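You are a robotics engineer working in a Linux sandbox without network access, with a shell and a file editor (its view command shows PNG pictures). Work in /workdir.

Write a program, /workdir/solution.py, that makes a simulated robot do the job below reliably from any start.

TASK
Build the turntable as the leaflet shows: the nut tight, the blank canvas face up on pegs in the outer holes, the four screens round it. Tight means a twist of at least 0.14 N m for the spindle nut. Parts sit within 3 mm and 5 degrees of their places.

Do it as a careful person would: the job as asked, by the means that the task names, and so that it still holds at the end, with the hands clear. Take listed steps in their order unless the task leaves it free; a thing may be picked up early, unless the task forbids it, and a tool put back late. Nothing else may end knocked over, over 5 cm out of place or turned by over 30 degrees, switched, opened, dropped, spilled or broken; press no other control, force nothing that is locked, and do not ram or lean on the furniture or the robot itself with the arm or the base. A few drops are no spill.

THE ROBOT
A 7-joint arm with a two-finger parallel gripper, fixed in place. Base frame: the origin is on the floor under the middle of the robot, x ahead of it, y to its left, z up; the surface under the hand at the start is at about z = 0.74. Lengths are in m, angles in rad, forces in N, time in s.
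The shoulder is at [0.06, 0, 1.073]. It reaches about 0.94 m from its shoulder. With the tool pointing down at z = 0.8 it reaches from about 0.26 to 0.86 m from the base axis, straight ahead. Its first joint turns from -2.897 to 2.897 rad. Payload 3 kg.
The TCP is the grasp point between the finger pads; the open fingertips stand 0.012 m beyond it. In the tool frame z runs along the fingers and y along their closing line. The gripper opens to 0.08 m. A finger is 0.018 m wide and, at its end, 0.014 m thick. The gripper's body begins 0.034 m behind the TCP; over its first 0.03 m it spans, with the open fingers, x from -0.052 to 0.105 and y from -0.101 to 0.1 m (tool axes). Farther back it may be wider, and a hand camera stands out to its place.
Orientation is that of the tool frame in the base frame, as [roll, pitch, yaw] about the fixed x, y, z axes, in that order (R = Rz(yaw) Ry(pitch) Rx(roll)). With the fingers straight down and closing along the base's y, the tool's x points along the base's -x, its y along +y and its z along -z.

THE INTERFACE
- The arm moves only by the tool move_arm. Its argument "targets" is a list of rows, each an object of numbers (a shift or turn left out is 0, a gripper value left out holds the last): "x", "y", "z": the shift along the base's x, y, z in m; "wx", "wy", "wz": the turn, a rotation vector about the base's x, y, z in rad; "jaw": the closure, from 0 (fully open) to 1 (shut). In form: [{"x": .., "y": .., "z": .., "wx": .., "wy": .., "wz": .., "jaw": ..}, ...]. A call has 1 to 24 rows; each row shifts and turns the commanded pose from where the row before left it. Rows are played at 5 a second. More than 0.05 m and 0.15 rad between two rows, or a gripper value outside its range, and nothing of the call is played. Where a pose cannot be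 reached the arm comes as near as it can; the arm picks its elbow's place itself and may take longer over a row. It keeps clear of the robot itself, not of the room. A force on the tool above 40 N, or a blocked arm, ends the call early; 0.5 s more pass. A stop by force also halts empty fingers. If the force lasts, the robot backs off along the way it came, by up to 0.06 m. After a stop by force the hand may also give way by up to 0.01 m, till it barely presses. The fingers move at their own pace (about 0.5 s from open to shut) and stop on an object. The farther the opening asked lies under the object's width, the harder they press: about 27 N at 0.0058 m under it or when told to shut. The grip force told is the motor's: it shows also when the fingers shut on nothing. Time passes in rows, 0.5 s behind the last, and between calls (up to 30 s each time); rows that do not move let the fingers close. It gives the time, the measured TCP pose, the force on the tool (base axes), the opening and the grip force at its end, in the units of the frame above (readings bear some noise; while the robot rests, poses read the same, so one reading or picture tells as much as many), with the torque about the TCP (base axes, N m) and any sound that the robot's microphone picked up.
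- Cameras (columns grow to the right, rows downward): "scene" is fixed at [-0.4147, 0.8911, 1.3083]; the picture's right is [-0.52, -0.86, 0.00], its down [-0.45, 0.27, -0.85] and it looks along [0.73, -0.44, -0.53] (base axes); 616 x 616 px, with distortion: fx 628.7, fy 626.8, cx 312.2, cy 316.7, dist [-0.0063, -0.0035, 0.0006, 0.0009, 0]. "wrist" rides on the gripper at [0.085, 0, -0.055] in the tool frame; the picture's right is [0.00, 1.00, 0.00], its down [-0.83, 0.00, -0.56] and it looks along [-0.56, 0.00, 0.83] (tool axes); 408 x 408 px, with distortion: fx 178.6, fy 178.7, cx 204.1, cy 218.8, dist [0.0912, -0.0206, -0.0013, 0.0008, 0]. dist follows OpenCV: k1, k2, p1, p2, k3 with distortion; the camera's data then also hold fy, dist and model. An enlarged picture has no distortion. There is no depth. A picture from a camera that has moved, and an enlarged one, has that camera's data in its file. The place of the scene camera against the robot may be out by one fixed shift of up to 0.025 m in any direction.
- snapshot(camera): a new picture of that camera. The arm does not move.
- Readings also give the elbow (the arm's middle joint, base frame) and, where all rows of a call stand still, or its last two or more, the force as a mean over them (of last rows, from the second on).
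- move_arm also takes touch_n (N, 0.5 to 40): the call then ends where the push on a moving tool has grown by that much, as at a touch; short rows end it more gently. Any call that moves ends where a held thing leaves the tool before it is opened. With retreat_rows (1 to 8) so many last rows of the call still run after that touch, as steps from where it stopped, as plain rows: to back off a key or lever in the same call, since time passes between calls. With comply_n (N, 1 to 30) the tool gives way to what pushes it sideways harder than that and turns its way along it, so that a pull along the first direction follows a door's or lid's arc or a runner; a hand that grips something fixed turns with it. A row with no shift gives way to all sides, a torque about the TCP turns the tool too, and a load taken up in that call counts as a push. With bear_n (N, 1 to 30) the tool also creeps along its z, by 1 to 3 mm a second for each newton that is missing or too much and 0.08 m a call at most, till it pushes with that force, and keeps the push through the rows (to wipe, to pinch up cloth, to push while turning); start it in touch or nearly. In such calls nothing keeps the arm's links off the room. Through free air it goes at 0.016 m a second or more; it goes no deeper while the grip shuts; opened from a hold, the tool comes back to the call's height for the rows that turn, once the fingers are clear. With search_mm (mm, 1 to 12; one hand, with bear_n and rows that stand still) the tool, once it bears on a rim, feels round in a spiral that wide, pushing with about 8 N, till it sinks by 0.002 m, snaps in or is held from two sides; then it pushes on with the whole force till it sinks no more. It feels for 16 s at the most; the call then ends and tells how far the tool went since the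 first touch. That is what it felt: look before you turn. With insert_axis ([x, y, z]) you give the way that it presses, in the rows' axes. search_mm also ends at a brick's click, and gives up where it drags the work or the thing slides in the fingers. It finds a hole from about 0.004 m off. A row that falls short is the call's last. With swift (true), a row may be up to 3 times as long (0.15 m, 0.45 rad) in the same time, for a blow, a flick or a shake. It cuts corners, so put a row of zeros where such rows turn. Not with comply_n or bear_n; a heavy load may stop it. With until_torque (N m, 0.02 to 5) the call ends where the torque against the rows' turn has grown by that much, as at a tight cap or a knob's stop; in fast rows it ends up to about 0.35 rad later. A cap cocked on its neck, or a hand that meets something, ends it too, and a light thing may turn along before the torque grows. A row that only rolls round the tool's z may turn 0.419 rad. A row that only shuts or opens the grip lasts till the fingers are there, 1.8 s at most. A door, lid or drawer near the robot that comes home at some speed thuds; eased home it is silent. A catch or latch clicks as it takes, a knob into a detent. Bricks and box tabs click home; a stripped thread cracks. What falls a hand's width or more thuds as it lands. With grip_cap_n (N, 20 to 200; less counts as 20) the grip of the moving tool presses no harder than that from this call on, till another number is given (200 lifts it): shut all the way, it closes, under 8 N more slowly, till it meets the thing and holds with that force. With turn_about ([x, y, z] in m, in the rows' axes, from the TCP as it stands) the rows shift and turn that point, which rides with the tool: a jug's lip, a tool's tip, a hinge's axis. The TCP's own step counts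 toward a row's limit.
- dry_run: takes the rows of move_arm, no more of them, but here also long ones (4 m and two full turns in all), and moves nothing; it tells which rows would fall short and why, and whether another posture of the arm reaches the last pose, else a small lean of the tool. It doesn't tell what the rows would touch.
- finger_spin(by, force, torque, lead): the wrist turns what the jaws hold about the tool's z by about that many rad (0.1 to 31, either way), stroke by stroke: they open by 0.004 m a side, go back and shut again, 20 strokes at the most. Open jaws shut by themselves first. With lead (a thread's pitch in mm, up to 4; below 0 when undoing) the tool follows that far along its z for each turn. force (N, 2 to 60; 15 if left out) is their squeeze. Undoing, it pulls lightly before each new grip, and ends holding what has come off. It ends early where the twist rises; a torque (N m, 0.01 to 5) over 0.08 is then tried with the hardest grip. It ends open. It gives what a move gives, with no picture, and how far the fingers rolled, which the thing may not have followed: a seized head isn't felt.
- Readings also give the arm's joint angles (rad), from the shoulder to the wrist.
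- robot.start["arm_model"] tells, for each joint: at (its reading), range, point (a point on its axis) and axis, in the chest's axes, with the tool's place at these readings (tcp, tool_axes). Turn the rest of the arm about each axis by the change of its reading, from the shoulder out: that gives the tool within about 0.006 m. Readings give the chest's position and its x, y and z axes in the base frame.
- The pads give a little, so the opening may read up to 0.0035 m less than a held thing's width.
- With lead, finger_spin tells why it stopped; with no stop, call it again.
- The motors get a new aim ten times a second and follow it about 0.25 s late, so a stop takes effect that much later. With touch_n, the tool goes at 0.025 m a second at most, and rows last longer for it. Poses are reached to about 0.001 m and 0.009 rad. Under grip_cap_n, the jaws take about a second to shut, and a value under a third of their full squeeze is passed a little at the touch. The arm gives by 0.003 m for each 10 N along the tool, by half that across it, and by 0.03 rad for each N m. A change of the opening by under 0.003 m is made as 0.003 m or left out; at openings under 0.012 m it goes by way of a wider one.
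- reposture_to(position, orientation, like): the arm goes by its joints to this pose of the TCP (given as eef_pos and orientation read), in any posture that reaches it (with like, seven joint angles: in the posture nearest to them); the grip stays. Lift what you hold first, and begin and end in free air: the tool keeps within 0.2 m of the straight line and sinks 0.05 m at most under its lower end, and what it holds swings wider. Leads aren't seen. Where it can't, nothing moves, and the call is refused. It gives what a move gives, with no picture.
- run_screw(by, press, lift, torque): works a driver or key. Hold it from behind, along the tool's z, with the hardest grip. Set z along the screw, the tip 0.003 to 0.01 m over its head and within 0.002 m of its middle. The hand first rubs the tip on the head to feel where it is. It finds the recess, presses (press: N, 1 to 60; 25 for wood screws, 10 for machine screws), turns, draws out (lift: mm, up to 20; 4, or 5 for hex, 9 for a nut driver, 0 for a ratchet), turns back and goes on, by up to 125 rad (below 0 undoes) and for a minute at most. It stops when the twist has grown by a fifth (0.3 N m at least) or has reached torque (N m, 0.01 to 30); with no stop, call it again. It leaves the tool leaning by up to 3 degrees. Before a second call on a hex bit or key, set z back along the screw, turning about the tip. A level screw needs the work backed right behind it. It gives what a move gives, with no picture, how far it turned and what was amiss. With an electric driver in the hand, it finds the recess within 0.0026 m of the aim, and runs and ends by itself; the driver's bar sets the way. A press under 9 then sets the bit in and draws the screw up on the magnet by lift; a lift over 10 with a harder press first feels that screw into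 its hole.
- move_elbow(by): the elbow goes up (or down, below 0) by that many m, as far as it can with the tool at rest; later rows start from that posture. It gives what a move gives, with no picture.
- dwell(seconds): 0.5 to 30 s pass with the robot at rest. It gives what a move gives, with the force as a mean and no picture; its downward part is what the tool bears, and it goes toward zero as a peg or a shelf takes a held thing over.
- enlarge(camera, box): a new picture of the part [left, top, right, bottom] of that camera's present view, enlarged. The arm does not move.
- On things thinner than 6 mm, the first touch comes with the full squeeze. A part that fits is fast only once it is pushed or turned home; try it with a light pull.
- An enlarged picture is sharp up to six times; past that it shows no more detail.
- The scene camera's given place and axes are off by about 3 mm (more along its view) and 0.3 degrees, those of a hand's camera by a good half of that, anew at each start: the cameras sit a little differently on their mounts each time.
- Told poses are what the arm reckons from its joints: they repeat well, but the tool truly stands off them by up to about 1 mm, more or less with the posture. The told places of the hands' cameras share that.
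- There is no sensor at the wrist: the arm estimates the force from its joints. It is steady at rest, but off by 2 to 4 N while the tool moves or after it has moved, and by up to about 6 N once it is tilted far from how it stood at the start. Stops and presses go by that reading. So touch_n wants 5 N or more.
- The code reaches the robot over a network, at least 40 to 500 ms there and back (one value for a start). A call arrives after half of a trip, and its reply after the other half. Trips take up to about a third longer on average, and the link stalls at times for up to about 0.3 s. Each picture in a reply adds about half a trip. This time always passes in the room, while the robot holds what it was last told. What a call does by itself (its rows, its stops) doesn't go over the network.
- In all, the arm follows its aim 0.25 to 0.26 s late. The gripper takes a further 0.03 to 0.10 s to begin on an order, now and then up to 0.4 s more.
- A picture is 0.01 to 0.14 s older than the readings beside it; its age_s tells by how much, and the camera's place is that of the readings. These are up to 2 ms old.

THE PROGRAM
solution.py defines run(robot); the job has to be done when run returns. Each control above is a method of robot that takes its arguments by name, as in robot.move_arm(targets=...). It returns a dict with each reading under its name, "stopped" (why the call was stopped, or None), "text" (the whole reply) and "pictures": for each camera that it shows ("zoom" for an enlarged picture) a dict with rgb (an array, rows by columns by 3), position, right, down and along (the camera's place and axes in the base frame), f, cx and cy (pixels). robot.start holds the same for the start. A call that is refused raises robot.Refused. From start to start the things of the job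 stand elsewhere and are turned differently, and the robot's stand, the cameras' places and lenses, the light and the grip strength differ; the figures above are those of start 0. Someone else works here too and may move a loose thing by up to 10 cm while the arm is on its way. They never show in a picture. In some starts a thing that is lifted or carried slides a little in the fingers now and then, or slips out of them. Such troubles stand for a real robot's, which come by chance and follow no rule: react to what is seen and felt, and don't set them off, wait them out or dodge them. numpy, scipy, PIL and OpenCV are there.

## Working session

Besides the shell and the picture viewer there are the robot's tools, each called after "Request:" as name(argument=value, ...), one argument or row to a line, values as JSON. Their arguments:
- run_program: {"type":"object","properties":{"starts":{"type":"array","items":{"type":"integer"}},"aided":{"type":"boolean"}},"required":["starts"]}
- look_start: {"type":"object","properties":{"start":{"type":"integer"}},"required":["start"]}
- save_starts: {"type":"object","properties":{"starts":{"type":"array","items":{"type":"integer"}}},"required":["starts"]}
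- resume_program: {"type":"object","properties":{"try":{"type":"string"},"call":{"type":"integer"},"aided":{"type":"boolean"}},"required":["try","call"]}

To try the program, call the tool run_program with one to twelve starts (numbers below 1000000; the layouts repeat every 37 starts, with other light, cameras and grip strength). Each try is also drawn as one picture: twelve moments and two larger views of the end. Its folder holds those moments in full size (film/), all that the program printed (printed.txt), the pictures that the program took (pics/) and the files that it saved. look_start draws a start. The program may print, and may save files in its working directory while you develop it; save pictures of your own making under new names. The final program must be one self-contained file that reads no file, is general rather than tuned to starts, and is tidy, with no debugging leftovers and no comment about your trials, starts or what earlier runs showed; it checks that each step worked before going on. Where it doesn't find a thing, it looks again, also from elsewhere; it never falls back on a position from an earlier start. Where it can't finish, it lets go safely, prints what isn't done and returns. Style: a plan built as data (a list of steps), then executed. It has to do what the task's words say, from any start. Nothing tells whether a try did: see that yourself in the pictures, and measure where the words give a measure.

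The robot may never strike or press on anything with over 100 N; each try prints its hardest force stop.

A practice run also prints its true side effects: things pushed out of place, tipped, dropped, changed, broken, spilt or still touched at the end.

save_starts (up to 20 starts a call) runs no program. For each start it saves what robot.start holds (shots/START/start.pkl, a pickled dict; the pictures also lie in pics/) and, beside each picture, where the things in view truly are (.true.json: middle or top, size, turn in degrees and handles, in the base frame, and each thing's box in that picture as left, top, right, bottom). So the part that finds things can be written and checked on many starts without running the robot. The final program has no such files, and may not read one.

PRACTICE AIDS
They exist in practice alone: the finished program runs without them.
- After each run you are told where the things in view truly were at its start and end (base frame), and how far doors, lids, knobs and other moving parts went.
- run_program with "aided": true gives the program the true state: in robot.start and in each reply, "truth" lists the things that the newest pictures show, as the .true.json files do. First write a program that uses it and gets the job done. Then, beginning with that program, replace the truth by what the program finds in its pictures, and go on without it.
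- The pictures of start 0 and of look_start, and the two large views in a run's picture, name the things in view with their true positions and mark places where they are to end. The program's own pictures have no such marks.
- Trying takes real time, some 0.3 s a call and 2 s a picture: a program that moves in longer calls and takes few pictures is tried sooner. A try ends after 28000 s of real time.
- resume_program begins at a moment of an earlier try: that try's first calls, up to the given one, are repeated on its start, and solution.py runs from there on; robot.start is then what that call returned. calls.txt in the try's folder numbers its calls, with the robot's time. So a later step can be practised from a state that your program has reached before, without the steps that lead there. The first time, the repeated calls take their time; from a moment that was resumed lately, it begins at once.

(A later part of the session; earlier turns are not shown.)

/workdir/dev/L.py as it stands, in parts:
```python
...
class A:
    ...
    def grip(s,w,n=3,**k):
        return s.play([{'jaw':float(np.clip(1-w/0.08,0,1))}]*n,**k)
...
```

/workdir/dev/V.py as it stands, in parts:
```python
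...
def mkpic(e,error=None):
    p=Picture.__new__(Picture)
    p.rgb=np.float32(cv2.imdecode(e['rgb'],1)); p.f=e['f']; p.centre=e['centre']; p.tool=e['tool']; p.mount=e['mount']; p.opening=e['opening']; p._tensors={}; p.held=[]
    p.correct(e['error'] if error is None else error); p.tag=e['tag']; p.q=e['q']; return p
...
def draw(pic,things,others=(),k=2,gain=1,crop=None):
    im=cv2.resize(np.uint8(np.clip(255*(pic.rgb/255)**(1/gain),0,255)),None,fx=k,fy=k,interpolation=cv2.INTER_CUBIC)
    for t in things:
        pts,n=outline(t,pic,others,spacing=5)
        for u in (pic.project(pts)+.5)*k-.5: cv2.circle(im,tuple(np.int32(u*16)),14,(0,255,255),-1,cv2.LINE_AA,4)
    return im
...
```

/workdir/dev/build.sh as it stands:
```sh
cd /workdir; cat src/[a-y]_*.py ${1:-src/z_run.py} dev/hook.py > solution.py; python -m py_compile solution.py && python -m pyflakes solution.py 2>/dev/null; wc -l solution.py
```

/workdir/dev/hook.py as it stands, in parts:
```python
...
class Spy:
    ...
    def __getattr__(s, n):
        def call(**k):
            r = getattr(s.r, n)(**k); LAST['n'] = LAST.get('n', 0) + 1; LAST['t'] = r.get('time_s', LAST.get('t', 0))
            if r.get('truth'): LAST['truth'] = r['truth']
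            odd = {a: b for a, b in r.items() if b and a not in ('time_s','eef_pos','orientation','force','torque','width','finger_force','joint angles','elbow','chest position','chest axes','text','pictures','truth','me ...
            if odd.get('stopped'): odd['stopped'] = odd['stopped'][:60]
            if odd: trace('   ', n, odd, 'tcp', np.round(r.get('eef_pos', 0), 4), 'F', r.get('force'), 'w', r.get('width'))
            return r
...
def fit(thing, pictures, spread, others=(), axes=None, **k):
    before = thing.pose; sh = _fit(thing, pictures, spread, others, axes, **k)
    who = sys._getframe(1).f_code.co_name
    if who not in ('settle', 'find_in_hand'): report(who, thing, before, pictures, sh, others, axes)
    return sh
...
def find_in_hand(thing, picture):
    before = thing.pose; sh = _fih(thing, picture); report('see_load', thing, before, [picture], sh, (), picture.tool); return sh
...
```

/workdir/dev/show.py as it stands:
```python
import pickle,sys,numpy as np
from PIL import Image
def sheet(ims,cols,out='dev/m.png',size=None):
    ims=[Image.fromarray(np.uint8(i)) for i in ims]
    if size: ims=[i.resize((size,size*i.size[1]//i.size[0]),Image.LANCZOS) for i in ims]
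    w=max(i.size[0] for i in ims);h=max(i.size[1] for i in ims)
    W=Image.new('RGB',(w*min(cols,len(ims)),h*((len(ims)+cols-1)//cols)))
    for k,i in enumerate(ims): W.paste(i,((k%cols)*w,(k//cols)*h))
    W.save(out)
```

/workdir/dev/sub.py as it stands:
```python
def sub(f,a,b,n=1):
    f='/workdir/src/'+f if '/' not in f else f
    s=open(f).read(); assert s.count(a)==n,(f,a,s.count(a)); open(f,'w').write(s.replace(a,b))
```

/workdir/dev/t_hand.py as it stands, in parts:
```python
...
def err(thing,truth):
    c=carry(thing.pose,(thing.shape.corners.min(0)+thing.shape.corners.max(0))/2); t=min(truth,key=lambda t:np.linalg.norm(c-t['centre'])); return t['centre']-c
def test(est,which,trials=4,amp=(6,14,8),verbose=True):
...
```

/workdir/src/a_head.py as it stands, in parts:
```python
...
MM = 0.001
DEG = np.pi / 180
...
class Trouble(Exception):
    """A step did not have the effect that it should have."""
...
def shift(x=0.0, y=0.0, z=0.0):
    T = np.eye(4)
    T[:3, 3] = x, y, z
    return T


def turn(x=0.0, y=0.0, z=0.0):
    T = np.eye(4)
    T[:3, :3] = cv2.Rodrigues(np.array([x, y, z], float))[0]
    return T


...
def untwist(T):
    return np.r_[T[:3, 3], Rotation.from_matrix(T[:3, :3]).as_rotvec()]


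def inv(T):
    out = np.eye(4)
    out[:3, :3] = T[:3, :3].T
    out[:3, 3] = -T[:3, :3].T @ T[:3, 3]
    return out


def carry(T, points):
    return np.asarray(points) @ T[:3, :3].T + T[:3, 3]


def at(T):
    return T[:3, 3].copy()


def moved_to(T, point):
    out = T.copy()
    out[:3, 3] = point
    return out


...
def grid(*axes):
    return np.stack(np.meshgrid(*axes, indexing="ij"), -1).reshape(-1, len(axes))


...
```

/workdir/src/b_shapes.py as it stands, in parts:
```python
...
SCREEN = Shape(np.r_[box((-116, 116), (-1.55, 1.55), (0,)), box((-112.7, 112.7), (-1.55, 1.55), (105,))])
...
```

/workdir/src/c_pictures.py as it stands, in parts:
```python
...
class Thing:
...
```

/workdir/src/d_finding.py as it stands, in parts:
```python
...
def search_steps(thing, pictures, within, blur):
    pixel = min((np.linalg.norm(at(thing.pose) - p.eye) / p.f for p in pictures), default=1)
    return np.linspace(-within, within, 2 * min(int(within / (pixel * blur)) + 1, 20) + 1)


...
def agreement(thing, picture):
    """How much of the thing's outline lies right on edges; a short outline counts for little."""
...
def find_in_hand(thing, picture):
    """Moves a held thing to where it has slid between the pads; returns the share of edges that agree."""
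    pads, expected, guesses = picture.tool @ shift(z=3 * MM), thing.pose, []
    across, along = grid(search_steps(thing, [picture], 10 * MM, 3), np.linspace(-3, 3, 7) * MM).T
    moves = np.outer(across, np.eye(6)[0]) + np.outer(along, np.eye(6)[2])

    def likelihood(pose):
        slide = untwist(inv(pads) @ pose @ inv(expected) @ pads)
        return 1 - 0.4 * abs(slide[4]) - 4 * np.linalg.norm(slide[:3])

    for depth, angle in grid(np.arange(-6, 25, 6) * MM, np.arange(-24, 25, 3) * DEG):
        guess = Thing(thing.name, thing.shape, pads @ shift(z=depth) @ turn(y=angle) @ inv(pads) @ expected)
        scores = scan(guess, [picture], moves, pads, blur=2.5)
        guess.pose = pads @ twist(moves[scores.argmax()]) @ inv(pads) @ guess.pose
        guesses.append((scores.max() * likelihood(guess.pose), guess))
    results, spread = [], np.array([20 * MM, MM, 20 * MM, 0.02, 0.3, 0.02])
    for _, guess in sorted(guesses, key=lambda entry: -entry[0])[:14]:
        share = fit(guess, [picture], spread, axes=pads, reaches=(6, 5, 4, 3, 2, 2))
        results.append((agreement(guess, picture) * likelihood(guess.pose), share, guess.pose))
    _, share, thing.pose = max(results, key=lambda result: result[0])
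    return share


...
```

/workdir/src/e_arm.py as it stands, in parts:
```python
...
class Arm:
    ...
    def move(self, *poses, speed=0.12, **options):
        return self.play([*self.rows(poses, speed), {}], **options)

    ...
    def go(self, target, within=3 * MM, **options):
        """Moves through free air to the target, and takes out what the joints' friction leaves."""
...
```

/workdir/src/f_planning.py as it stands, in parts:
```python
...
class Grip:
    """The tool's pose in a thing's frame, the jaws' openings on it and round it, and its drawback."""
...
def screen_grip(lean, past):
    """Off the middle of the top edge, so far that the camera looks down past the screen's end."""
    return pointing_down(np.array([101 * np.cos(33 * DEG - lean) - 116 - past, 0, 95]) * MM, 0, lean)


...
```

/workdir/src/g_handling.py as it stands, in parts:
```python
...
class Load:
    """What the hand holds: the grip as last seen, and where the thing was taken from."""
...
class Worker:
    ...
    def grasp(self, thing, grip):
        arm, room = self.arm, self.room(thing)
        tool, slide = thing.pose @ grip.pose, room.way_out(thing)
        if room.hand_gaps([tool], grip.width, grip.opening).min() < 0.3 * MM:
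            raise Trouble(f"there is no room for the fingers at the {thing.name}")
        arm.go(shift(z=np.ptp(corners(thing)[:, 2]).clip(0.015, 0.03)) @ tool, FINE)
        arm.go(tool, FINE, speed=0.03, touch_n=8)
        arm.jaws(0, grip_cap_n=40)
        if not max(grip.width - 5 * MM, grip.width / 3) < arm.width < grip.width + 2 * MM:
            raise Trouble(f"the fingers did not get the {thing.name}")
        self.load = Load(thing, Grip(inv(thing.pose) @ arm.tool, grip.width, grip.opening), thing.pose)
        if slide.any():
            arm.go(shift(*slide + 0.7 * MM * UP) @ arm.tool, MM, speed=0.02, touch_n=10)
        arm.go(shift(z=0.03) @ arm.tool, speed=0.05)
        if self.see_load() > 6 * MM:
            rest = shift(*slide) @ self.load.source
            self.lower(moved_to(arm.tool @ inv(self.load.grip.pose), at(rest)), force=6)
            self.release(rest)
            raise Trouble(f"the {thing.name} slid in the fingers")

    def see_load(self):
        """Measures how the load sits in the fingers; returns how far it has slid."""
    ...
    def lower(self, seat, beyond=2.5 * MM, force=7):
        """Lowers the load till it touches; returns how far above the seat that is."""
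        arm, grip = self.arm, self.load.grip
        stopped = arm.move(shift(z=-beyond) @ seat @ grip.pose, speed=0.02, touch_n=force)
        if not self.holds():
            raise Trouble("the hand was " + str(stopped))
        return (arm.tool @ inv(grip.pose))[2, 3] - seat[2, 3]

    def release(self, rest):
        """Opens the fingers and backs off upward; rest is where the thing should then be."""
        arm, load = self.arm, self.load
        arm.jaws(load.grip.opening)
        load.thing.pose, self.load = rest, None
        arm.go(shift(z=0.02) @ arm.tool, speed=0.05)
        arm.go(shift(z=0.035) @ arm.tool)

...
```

```bash
cd /workdir; cat dev/sub.py; PYTHONPATH=dev python - <<'E'
from sub import sub
sub('d_finding.py', """        return 1 - 0.4 * abs(slide[4]) - 4 * np.linalg.norm(slide[:3])

    for depth, angle in grid(np.arange(-6, 25, 6) * MM, np.arange(-24, 25, 3) * DEG):
        guess = Thing(thing.name, thing.shape, pads @ shift(z=depth) @ turn(y=angle) @ inv(pads) @ expected)
""", """        pinched = (np.abs(carry(inv(pads) @ pose, thing.shape.skin)[:, ::2]) < 12 * MM).all(1).any()
        return pinched * max(1 - 0.4 * abs(slide[4]) - 4 * np.linalg.norm(slide[:3]), 0)

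    for depth, angle in grid(np.arange(-12, 25, 6) * MM, np.arange(-24, 25, 3) * DEG):
        guess = Thing(thing.name, thing.shape, pads @ shift(z=depth) @ turn(y=angle) @ inv(pads) @ expected)
""")
sub('d_finding.py', """    _, share, thing.pose = max(results, key=lambda result: result[0])
    return share
""", """    merit, share, thing.pose = max(results, key=lambda result: result[0])
    return share * (merit > 0)
""")
sub('g_handling.py', """        arm.go(shift(z=0.03) @ arm.tool, speed=0.05)
        if self.see_load() > 6 * MM:
            rest = shift(*slide) @ self.load.source
            self.lower(moved_to(arm.tool @ inv(self.load.grip.pose), at(rest)), force=6)
            self.release(rest)
            raise Trouble(f"the {thing.name} slid in the fingers")
""", """        lifted, rest = shift(z=0.03) @ arm.tool, shift(*slide) @ thing.pose
        arm.move(lifted, speed=0.05)
        if self.see_load() > 6 * MM and self.let_down(rest):
            raise Trouble(f"the {thing.name} slid in the fingers")
        arm.go(lifted, speed=0.05)

    def let_down(self, rest):
        \"\"\"Lowers the load as it hangs, and lets go if it gets down to the level of its rest.\"\"\"
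        load = self.load
        hanging, shape = self.arm.tool @ inv(load.grip.pose), load.thing.shape
        height = carry(hanging, shape.corners)[:, 2].min() - carry(rest, shape.corners)[:, 2].min()
        if self.lower(shift(z=-height) @ hanging, force=6) > 5 * MM:
            return False
        self.release(rest)
        return True
""")
E
sed -i "s/'mean force','mean torque')/'mean force','mean torque','stops so far')/" dev/hook.py
cat dev/t_hand.py
```

```text
def sub(f,a,b,n=1):
    f='/workdir/src/'+f if '/' not in f else f
    s=open(f).read(); assert s.count(a)==n,(f,a,s.count(a)); open(f,'w').write(s.replace(a,b))
exec(open('dev/V.py').read())
SH=lambda n:{'spindle':SPINDLE,'stand':STAND}.get(n) or kind_of(n).shape
def cases(which):
    C=[]
    if 's' in which:
        D=pickle.load(open('runs/024_start20/log.pkl','rb'))
        for n,g in D['hand']:
            p=mkpic(D['log'][n]); C.append((f'scr{n}',p,'screen',SCREEN,p.tool@inv(g),D['log'][n]['truth']))
    if 'c' in which:
        for run,ns in (('020_start20',(2,6,11)),('021_start20',(2,4))):
            D=pickle.load(open(f'runs/{run}/log.pkl','rb'))
            for n in ns:
                n+=3*(run[:3]=='020'); p=mkpic(D['log'][n]); C.append((f'can{n}',p,'canvas',slab(p.opening+.25*MM),p.tool@inv(side_grip(-1)),D['log'][n]['truth']))
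    if 'p' in which:
        for run in ('018_start17','018_start20'):
            D=pickle.load(open(f'runs/{run}/log.pkl','rb'))
            for f in [f for f in D['fits'] if f['who']=='see_load'][::2]:
                n=f['pics'][-1]; C.append((f"{f['name'][:6]}{n}",mkpic(D['log'][n]),f['name'],SH(f['name']),f['ref'],D['log'][n]['truth']))
    return C
def err(thing,truth):
    c=carry(thing.pose,(thing.shape.corners.min(0)+thing.shape.corners.max(0))/2); t=min(truth,key=lambda t:np.linalg.norm(c-t['centre'])); return t['centre']-c
def test(est,which,trials=4,amp=(6,14,8),verbose=True):
    rng=np.random.default_rng(0); bad=tot=0; t0=time.time()
    for tag,p,name,shape,pose,truth in cases(which):
        out=[]; pads=p.tool@shift(z=3*MM)
        for k in range(trials):
            d=np.zeros(3) if k==0 else rng.uniform((-1,-1,-1),(1,.2,1))*amp*(MM,MM,DEG)
            if tag in('scr74','scr79','scr84','scr89') and k: d[1]+=20*MM
            th=Thing(name,shape,pads@shift(d[0],0,d[1])@turn(y=d[2])@inv(pads)@pose); sh=est(th,p)
            e=p.tool[:3,:3].T@err(th,truth)*1e3; a=untwist(inv(p.tool)@th.pose@inv(pose)@p.tool)[4]/DEG
            out.append(f'{e[0]:5.1f}{e[2]:5.1f} a{a:5.1f} {sh:.2f}'); tot+=1; bad+=np.abs(e).max()>2.2
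        if verbose: print(f'{tag:10s}',' |'.join(out))
    print('bad',bad,'of',tot,f'{(time.time()-t0)/tot:.2f}s each')
```

```bash
cd /workdir; sh dev/build.sh; cat dev/V.py; cat > /tmp/t.py <<'E'
exec(open('dev/t_hand.py').read())
D=pickle.load(open('runs/025_start20/log.pkl','rb'))
f=[f for f in D['fits'] if f['who']=='see_load']
g=None
for x in f:
    n=x['pics'][-1]; p=mkpic(D['log'][n])
    if n==50: g=inv(x['ref'])@p.tool
    pose=x['ref'] if n<=50 else p.tool@inv(g)
    th=Thing('screen',SCREEN,pose); t0=time.time(); sh=find_in_hand(th,p)
    print(n,round(sh,2),(p.tool[:3,:3].T@err(th,D['log'][n]['truth'])*1e3).round(1),(untwist(inv(p.tool)@th.pose@inv(pose)@p.tool)/[MM,MM,MM,DEG,DEG,DEG]).round(1),round(time.time()-t0,1))
test(find_in_hand,'sc',verbose=False)
E
OMP_NUM_THREADS=1 python /tmp/t.py
```

```text
1762 solution.py
import glob,pickle,sys,time,os,json
sys.path.insert(0,'/workdir/dev')
from show import sheet
for f in sorted(glob.glob('/workdir/src/[a-y]_*.py')): exec(compile(open(f).read(),f,'exec'))
np.set_printoptions(precision=4,suppress=True,linewidth=170)
def mkpic(e,error=None):
    p=Picture.__new__(Picture)
    p.rgb=np.float32(cv2.imdecode(e['rgb'],1)); p.f=e['f']; p.centre=e['centre']; p.tool=e['tool']; p.mount=e['mount']; p.opening=e['opening']; p._tensors={}; p.held=[]
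    p.correct(e['error'] if error is None else error); p.tag=e['tag']; p.q=e['q']; return p
def load(run):
    D=pickle.load(open(glob.glob(f'/workdir/runs/{run}/log.pkl')[0],'rb')); E=D['log'][-1]['error']
    return [mkpic(e,E) for e in D['log']],D
def draw(pic,things,others=(),k=2,gain=1,crop=None):
    im=cv2.resize(np.uint8(np.clip(255*(pic.rgb/255)**(1/gain),0,255)),None,fx=k,fy=k,interpolation=cv2.INTER_CUBIC)
    for t in things:
        pts,n=outline(t,pic,others,spacing=5)
        for u in (pic.project(pts)+.5)*k-.5: cv2.circle(im,tuple(np.int32(u*16)),14,(0,255,255),-1,cv2.LINE_AA,4)
    return im
def true_thing(t):
    n=t['name']; c=t['centre']; y=t['yaw']*DEG
    S={'turntable base':BASE,'slide ring':RING,'hub':HUB,'yellow arm':YELLOW,'orange arm':ORANGE,'brass collar':COLLAR,'spindle nut':NUT,'canvas peg':PEG,'blank canvas':CANVAS,'splash screen':SCREEN}[n]
    if n=='canvas peg': return Thing(n,S,flat(*c,y-np.pi/2)@turn(y=np.pi/2) if t['tilt']>45 else flat(*c,y))
    return Thing(n,S,flat(c[0],c[1],t['foot_top_z'][0],y))
def truths(s): return [true_thing(t) for t in json.load(open(f'/workdir/shots/{s%37}/pics/000_scene.true.json'))['things']]
2 0.0 [19.2 43.8 26.5] [  3.7   0.4  -3.9   0.3 -26.1  -0. ] 0.4
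4 0.0 [ 4.8 42.6 32.9] [ 16.8   0.8  -4.7   0.3 -27.9  -0. ] 0.4
16 0.76 [0.4 0.3 0.7] [-0.2 -0.4  0.6 -0.3 -0.1 -0. ] 0.5
17 0.88 [-0.1 -0.4  0.7] [-0.   0.   0.3 -0.   0.1 -0. ] 0.4
20 0.9 [-0.  -0.8 -0.2] [-0.   0.   0.1  0.   0.1 -0. ] 0.5
50 0.0 [12.4 42.7 20.6] [-23.5   0.2  64.   -0.4  13.7   0.3] 0.4
53 0.68 [-5.8  1.  12. ] [  7.   -0.1 -19.7  -0.3   1.    0.1] 0.4
bad 0 of 60 0.42s each
```

```bash
cd /workdir; cat > /tmp/t.py <<'E'
exec(open('dev/t_hand.py').read())
D=pickle.load(open('runs/025_start20/log.pkl','rb'))
f=[f for f in D['fits'] if f['who']=='see_load']
ims=[]
for x in f:
    n=x['pics'][-1]; p=mkpic(D['log'][n])
    if n==50: g=inv(x['ref'])@p.tool
    if n<17 or n==20: continue
    pose=x['ref'] if n<=50 else p.tool@inv(g)
    th=Thing('screen',SCREEN,pose); e=err(th,D['log'][n]['truth']); th.pose=shift(*e)@th.pose
    print(n,(p.tool[:3,:3].T@e*1e3).round(1),[t for t in D['log'][n]['truth'] if np.linalg.norm(t['centre']-at(p.tool))<.08], p.f, p.opening)
    ims+= [draw(p,[]),draw(p,[th])]
cv2.imwrite('dev/m.png',cv2.resize(np.vstack([np.hstack(ims[0::2]),np.hstack(ims[1::2])]),None,fx=.6,fy=.6,interpolation=cv2.INTER_AREA)[...,::-1])
E
OMP_NUM_THREADS=1 python /tmp/t.py
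```

```text
17 [-0.1 -0.3  1. ] [{'name': 'splash screen', 'centre': [0.186, 0.493, 0.897], 'size': [0.232, 0.003, 0.105], 'yaw': 44.0, 'tilt': 0, 'foot_top_z': [0.845, 0.95]}] 311.8 0.0029
50 [ 2.2  0.7 -8. ] [{'name': 'splash screen', 'centre': [0.361, 0.489, 0.906], 'size': [0.232, 0.003, 0.105], 'yaw': 135.0, 'tilt': 1, 'foot_top_z': [0.852, 0.96]}] 305.8 0.0029
53 [ 1.9  1.  -6.9] [{'name': 'splash screen', 'centre': [0.381, 0.468, 0.948], 'size': [0.232, 0.003, 0.105], 'yaw': 135.0, 'tilt': 1, 'foot_top_z': [0.894, 1.003]}] 546.8 0.0029
```

View /workdir/dev/m.png

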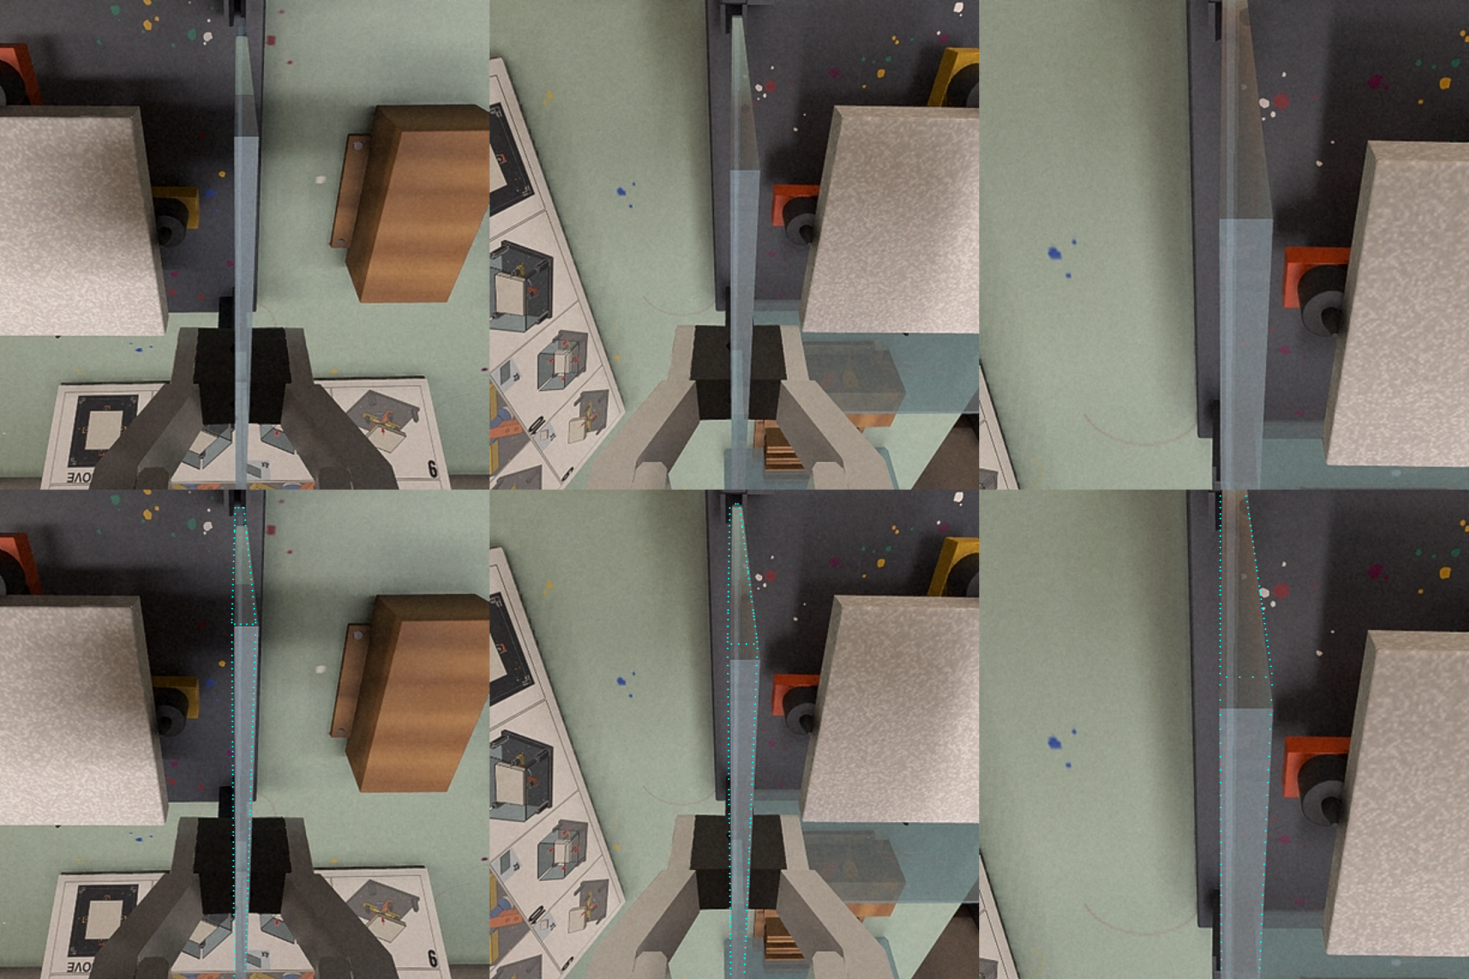

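```bash
cd /workdir; cat > /tmp/t.py <<'E'
exec(open('dev/t_hand.py').read())
D=pickle.load(open('runs/025_start20/log.pkl','rb'))
f=[f for f in D['fits'] if f['who']=='see_load']
for x in f:
    n=x['pics'][-1]; p=mkpic(D['log'][n])
    if n<16: continue
    g=screen_grip(0,15)
    print((untwist(inv(g)@inv(x['ref'])@p.tool)/[MM,MM,MM,DEG,DEG,DEG]).round(1))
    pose=p.tool@inv(g)
    th=Thing('screen',SCREEN,pose); t0=time.time(); sh=find_in_hand(th,p)
    print(n,round(sh,2),(p.tool[:3,:3].T@err(th,D['log'][n]['truth'])*1e3).round(1),(untwist(inv(p.tool)@th.pose@inv(pose)@p.tool)/[MM,MM,MM,DEG,DEG,DEG]).round(1),round(agreement(th,p),3))
    for z in (-4,-8,-12):
        th=Thing('screen',SCREEN,p.tool@shift(z=z*MM)@inv(g)); sh=fit(th,[p],np.array([20 * MM, MM, 20 * MM, 0.02, 0.3, 0.02]),axes=p.tool,reaches=(6,5,4,3,2,2))
        print('    ',z,round(sh,2),(p.tool[:3,:3].T@err(th,D['log'][n]['truth'])*1e3).round(1),(untwist(inv(p.tool)@th.pose@inv(pose)@p.tool)/[MM,MM,MM,DEG,DEG,DEG]).round(1),round(agreement(th,p),3))
E
OMP_NUM_THREADS=1 python /tmp/t.py
```

```text
[-0.3 -0.7 -0.7 -0.3  0.3 -0.1]
16 0.76 [0.4 0.3 0.6] [ 0.2  0.3  1.3 -0.  -0.4  0.1] 0.444
     -4 0.76 [0.4 0.3 0.7] [ 0.2  0.3  1.2 -0.  -0.4  0.1] 0.442
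     -8 0.76 [0.4 0.3 0.7] [ 0.2  0.3  1.2 -0.  -0.4  0.1] 0.442
     -12 0.76 [0.4 0.3 0.7] [ 0.2  0.3  1.2 -0.  -0.4  0.1] 0.442
[-0.2 -0.3 -1.2  0.   0.4 -0.1]
17 0.88 [-0.1 -0.3  0.6] [ 0.2  0.3  1.5 -0.  -0.3  0.1] 0.525
     -4 0.88 [-0.1 -0.3  0.6] [ 0.2  0.3  1.6 -0.  -0.3  0.1] 0.523
     -8 0.88 [-0.1 -0.3  0.7] [ 0.2  0.3  1.5 -0.  -0.3  0.1] 0.525
     -12 0.88 [-0.1 -0.3  0.6] [ 0.2  0.3  1.5 -0.  -0.3  0.1] 0.525
[-0.2 -0.3 -1.5  0.   0.3 -0.1]
20 0.91 [-0.  -0.7 -0.1] [ 0.2  0.3  1.6 -0.  -0.2  0.1] 0.532
     -4 0.91 [-0.  -0.7 -0.2] [ 0.2  0.3  1.6 -0.  -0.2  0.1] 0.532
     -8 0.91 [-0.  -0.7 -0.1] [ 0.2  0.3  1.6 -0.  -0.3  0.1] 0.532
     -12 0.67 [ 2.8 -0.7 -6.7] [-5.4  0.9  5.3  0.6  3.4  0.3] 0.362
[-0.3  0.6  0.2 -0.3 -0.1 -0. ]
50 0.86 [ 0.8 -0.4 -0.2] [ 1.2  0.3 -8.4 -0.   0.7  0.1] 0.491
     -4 0.85 [ 0.8 -0.4 -0.2] [ 1.2  0.3 -8.4 -0.   0.7  0.1] 0.491
     -8 0.85 [ 0.8 -0.4 -0.2] [ 1.2  0.3 -8.4 -0.   0.7  0.1] 0.491
     -12 0.86 [ 0.8 -0.4 -0.2] [ 1.2  0.3 -8.4 -0.   0.7  0.1] 0.491
[ 30.3   0.5 -72.7   0.   -1.2  -0.1]
53 0.87 [ 0.2 -0.   0.2] [ 1.3  0.2 -8.   0.   1.   0.1] 0.38
     -4 0.87 [ 0.2 -0.   0.2] [ 1.3  0.2 -8.   0.   1.   0.1] 0.377
     -8 0.87 [ 0.2 -0.   0.2] [ 1.3  0.2 -8.1  0.   1.   0.1] 0.377
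     -12 0.87 [ 0.2 -0.   0.3] [ 1.3  0.2 -8.1  0.   1.   0.1] 0.377
```

```bash
cd /workdir; PYTHONPATH=dev python - <<'E'
from sub import sub
sub('d_finding.py', """    across, along = grid(search_steps(thing, [picture], 10 * MM, 3), np.linspace(-3, 3, 7) * MM).T
    moves = np.outer(across, np.eye(6)[0]) + np.outer(along, np.eye(6)[2])
""", """    moves = grid(search_steps(thing, [picture], 10 * MM, 3), (-0.4 * MM, 0, 0.4 * MM), np.arange(-3, 4) * MM, 0, 0, 0)
""")
sub('g_handling.py', "Load(thing, Grip(inv(thing.pose) @ arm.tool, grip.width, grip.opening), thing.pose)", "Load(thing, Grip(grip.pose, grip.width, grip.opening), thing.pose)")
E
cat >> /tmp/t.py <<'E'
test(find_in_hand,'scp',verbose=False)
E
OMP_NUM_THREADS=1 python /tmp/t.py | grep -v "^  "; sh dev/build.sh
```

```text
[-0.3 -0.7 -0.7 -0.3  0.3 -0.1]
16 0.77 [0.4 0.2 0.6] [ 0.2  0.3  1.3 -0.1 -0.4  0.1] 0.445
[-0.2 -0.3 -1.2  0.   0.4 -0.1]
17 0.88 [-0.1 -0.4  0.6] [ 0.2  0.3  1.5 -0.  -0.3  0.1] 0.525
[-0.2 -0.3 -1.5  0.   0.3 -0.1]
20 0.91 [-0.  -0.8 -0.2] [ 0.1  0.3  1.6 -0.  -0.2  0.1] 0.534
[-0.3  0.6  0.2 -0.3 -0.1 -0. ]
50 0.86 [ 0.8 -0.5 -0.1] [ 1.2  0.3 -8.4 -0.   0.7  0.1] 0.49
[ 30.3   0.5 -72.7   0.   -1.2  -0.1]
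53 0.87 [ 0.2 -0.1  0.2] [ 1.3  0.3 -8.   0.   1.   0.1] 0.38
bad 2 of 140 0.73s each
1761 solution.py
```

Request:
run_program(
  starts=[17,16,36,8],
  aided=true,
)

```text
start 17: the program ran to its end; ended at 411 s after 336 calls; force stops 0; side effects: spin low is still touched; picture: runs/026_start17/film.png
truly, at the start (base frame, m): turntable base middle [0.32, 0.391, 0.776], turned -45.0 degrees; slide ring middle [0.616, 0.114, 0.746], turned 165.0 degrees; hub middle [0.673, 0.336, 0.756], turned 61.0 degrees; yellow arm middle [0.453, 0.177, 0.747], turned 42.0 degrees; orange arm middle [0.674, -0.004, 0.747], turned 36.0 degrees; brass collar middle [0.388, 0.214, 0.744], turned 88.0 degrees; canvas peg middle [0.497, 0.311, 0.763], turned -13.0 degrees; canvas peg middle [0.595, 0.265, 0.772], turned -45.0 degrees; canvas peg middle [0.574, 0.194, 0.763], turned 100.0 degrees; canvas peg middle [0.493, 0.093, 0.763], turned -165.0 degrees; blank canvas middle [0.144, 0.561, 0.798], turned -45.0 degrees; splash screen middle [-0.008, 0.712, 0.799], turned 45.0 degrees; splash screen middle [0.015, 0.689, 0.799], turned 45.0 degrees; splash screen middle [0.039, 0.665, 0.799], turned 45.0 degrees; splash screen middle [0.06, 0.644, 0.799], turned 45.0 degrees; spindle nut middle [0.542, 0.022, 0.748], turned 163.0 degrees
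truly, at the end (base frame, m): turntable base middle [0.32, 0.391, 0.776], turned -45.0 degrees; slide ring middle [0.321, 0.391, 0.76], turned 149.0 degrees; hub middle [0.32, 0.391, 0.782], turned 45.0 degrees; yellow arm middle [0.321, 0.391, 0.859], turned 45.0 degrees; orange arm middle [0.674, -0.004, 0.747], turned 36.0 degrees; brass collar middle [0.388, 0.214, 0.744], turned 88.0 degrees; canvas peg middle [0.497, 0.311, 0.763], turned -13.0 degrees; canvas peg middle [0.595, 0.265, 0.772], turned -45.0 degrees; canvas peg middle [0.574, 0.194, 0.763], turned 100.0 degrees; canvas peg middle [0.493, 0.093, 0.763], turned -165.0 degrees; blank canvas middle [0.144, 0.561, 0.798], turned -45.0 degrees; splash screen middle [-0.008, 0.712, 0.799], turned 45.0 degrees; splash screen middle [0.015, 0.689, 0.799], turned 45.0 degrees; splash screen middle [0.039, 0.665, 0.799], turned 45.0 degrees; splash screen middle [0.06, 0.644, 0.799], turned 45.0 degrees; spindle nut middle [0.542, 0.022, 0.748], turned 163.0 degrees
yellow arm in the hub: the hub is not where it was
yellow arm in the hub: the hub is not where it was
yellow arm in the hub: the hub is not where it was
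yellow arm in the hub: the hub is not where it was
Not done: yellow arm in the hub; orange arm across it; collar on the cross; nut tight; peg 1 in an outer hole; peg 2 in an outer hole; peg 3 in an outer hole; peg 4 in an outer hole; canvas on the pegs; canvas between the cones; measure the base again; find the screens; screen 1 in its slots; screen 2 in its slots; screen 3 in its slots; screen 4 in its slots; last look

start 16: the program ran to its end; ended at 906 s after 724 calls; force stops 0; side effects: none; picture: runs/026_start16/film.png
truly, at the start (base frame, m): turntable base middle [0.401, 0.372, 0.776], turned -47.0 degrees; slide ring middle [0.714, 0.063, 0.746], turned -158.0 degrees; hub middle [0.552, 0.229, 0.756], turned -86.0 degrees; yellow arm middle [0.563, 0.121, 0.747], turned 47.0 degrees; orange arm middle [0.607, 0.091, 0.747], turned 45.0 degrees; brass collar middle [0.633, -0.067, 0.744], turned 86.0 degrees; canvas peg middle [0.592, 0.433, 0.763], turned 27.0 degrees; canvas peg middle [0.675, 0.42, 0.763], turned -80.0 degrees; canvas peg middle [0.759, 0.332, 0.763], turned 69.0 degrees; canvas peg middle [0.585, -0.044, 0.763], turned 139.0 degrees; blank canvas middle [0.214, 0.561, 0.798], turned -45.0 degrees; splash screen middle [0.063, 0.712, 0.799], turned 45.0 degrees; splash screen middle [0.086, 0.689, 0.799], turned 45.0 degrees; splash screen middle [0.11, 0.665, 0.799], turned 45.0 degrees; splash screen middle [0.131, 0.644, 0.799], turned 45.0 degrees; spindle nut middle [0.656, 0.024, 0.748], turned 133.0 degrees
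truly, at the end (base frame, m): turntable base middle [0.401, 0.372, 0.776], turned -47.0 degrees; yellow arm middle [0.401, 0.372, 0.787], turned 43.0 degrees; orange arm middle [0.401, 0.371, 0.787], turned 134.0 degrees; canvas peg middle [0.459, 0.427, 0.804], turned 25.0 degrees; canvas peg middle [0.457, 0.314, 0.804], turned -4.0 degrees; canvas peg middle [0.345, 0.429, 0.804], turned -156.0 degrees; canvas peg middle [0.342, 0.317, 0.804], turned -177.0 degrees; blank canvas middle [0.401, 0.372, 0.822], turned -137.0 degrees; splash screen middle [0.309, 0.289, 0.807], turned 133.0 degrees; splash screen middle [0.486, 0.281, 0.807], turned 42.0 degrees; splash screen middle [0.318, 0.464, 0.807], turned 43.0 degrees; splash screen middle [0.492, 0.456, 0.807], turned -47.0 degrees; leaflet middle [0.547, 0.706, 0.873], turned -54.0 degrees
last look: not seen in place: screen 1, screen 3
last look: not seen in place: screen 4
last look: not seen in place: screen 4
last look: not seen in place: screen 4
Not done: last look

start 36: the program ran to its end; ended at 1057 s after 731 calls; force stops 0; side effects: none; picture: runs/026_start36/film.png
truly, at the start (base frame, m): turntable base middle [0.337, 0.397, 0.776], turned -48.0 degrees; slide ring middle [0.508, 0.041, 0.746], turned -53.0 degrees; hub middle [0.429, 0.192, 0.756], turned -21.0 degrees; yellow arm middle [0.525, 0.172, 0.747], turned 45.0 degrees; orange arm middle [0.698, 0.063, 0.747], turned -161.0 degrees; brass collar middle [0.558, 0.088, 0.744], turned -176.0 degrees; canvas peg middle [0.534, 0.311, 0.763], turned -150.0 degrees; canvas peg middle [0.539, 0.254, 0.763], turned 127.0 degrees; canvas peg middle [0.667, 0.341, 0.763], turned -149.0 degrees; canvas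 peg middle [0.62, 0.198, 0.763], turned 1.0 degrees; blank canvas middle [0.179, 0.596, 0.798], turned -45.0 degrees; splash screen middle [0.028, 0.747, 0.799], turned 45.0 degrees; splash screen middle [0.05, 0.725, 0.799], turned 45.0 degrees; splash screen middle [0.074, 0.701, 0.799], turned 45.0 degrees; splash screen middle [0.095, 0.68, 0.799], turned 45.0 degrees; spindle nut middle [0.59, 0.155, 0.748], turned 29.0 degrees
truly, at the end (base frame, m): turntable base middle [0.337, 0.397, 0.776], turned -48.0 degrees; yellow arm middle [0.337, 0.397, 0.787], turned 43.0 degrees; orange arm middle [0.336, 0.397, 0.787], turned -47.0 degrees; canvas peg middle [0.39, 0.338, 0.804], turned -91.0 degrees; canvas peg middle [0.395, 0.452, 0.804], turned 125.0 degrees; canvas peg middle [0.278, 0.342, 0.804], turned -105.0 degrees; canvas peg middle [0.281, 0.455, 0.804], turned 44.0 degrees; blank canvas middle [0.337, 0.396, 0.822], turned -137.0 degrees; splash screen middle [0.244, 0.315, 0.807], turned 132.0 degrees; splash screen middle [0.421, 0.306, 0.807], turned 42.0 degrees; splash screen middle [0.429, 0.48, 0.807], turned -48.0 degrees; splash screen middle [0.254, 0.489, 0.807], turned 42.0 degrees; leaflet middle [0.546, 0.719, 0.873], turned -55.0 degrees
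last look: not seen in place: screen 3
last look: not seen in place: screen 4
last look: not seen in place: screen 3, screen 4
last look: not seen in place: screen 3, screen 4
Not done: last look

start 8: the program ran to its end; ended at 293 s after 302 calls; force stops 1, the hardest at 40 N; side effects: none; picture: runs/026_start8/film.png
truly, at the start (base frame, m): turntable base middle [0.336, 0.42, 0.776], turned -43.0 degrees; slide ring middle [0.458, 0.266, 0.746], turned 23.0 degrees; hub middle [0.408, 0.18, 0.756], turned -17.0 degrees; yellow arm middle [0.598, 0.153, 0.747], turned 57.0 degrees; orange arm middle [0.811, 0.243, 0.747], turned 75.0 degrees; brass collar middle [0.533, 0.362, 0.744], turned 66.0 degrees; canvas peg middle [0.626, 0.394, 0.763], turned 62.0 degrees; canvas peg middle [0.711, 0.377, 0.763], turned 113.0 degrees; canvas peg middle [0.697, 0.285, 0.763], turned 36.0 degrees; canvas peg middle [0.572, 0.001, 0.763], turned -149.0 degrees; blank canvas middle [0.179, 0.596, 0.798], turned -45.0 degrees; splash screen middle [0.028, 0.747, 0.799], turned 45.0 degrees; splash screen middle [0.05, 0.725, 0.799], turned 45.0 degrees; splash screen middle [0.074, 0.701, 0.799], turned 45.0 degrees; splash screen middle [0.095, 0.68, 0.799], turned 45.0 degrees; spindle nut middle [0.659, 0.06, 0.748], turned -160.0 degrees
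truly, at the end (base frame, m): turntable base middle [0.336, 0.42, 0.776], turned -43.0 degrees; slide ring middle [0.336, 0.42, 0.76], turned 31.0 degrees; hub middle [0.337, 0.42, 0.782], turned 47.0 degrees; yellow arm middle [0.457, 0.347, 0.761], turned 30.0 degrees; orange arm middle [0.811, 0.243, 0.747], turned 75.0 degrees; brass collar middle [0.535, 0.363, 0.744], turned 67.0 degrees; canvas peg middle [0.626, 0.394, 0.763], turned 62.0 degrees; canvas peg middle [0.711, 0.377, 0.763], turned 113.0 degrees; canvas peg middle [0.697, 0.285, 0.763], turned 36.0 degrees; canvas peg middle [0.572, 0.001, 0.763], turned -149.0 degrees; blank canvas middle [0.179, 0.596, 0.798], turned -45.0 degrees; splash screen middle [0.028, 0.747, 0.799], turned 45.0 degrees; splash screen middle [0.05, 0.725, 0.799], turned 45.0 degrees; splash screen middle [0.074, 0.701, 0.799], turned 45.0 degrees; splash screen middle [0.095, 0.68, 0.799], turned 45.0 degrees; spindle nut middle [0.659, 0.06, 0.748], turned -160.0 degrees
yellow arm in the hub: the hub is not where it was
yellow arm in the hub: the hub is not where it was
yellow arm in the hub: the yellow arm has left the fingers
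yellow arm in the hub: the arm was the held thing left the tool; the commanded pose is now the measured one
Not done: yellow arm in the hub; orange arm across it; collar on the cross; nut tight; peg 1 in an outer hole; peg 2 in an outer hole; peg 3 in an outer hole; peg 4 in an outer hole; canvas on the pegs; canvas between the cones; measure the base again; find the screens; screen 1 in its slots; screen 2 in its slots; screen 3 in its slots; screen 4 in its slots; last look
```

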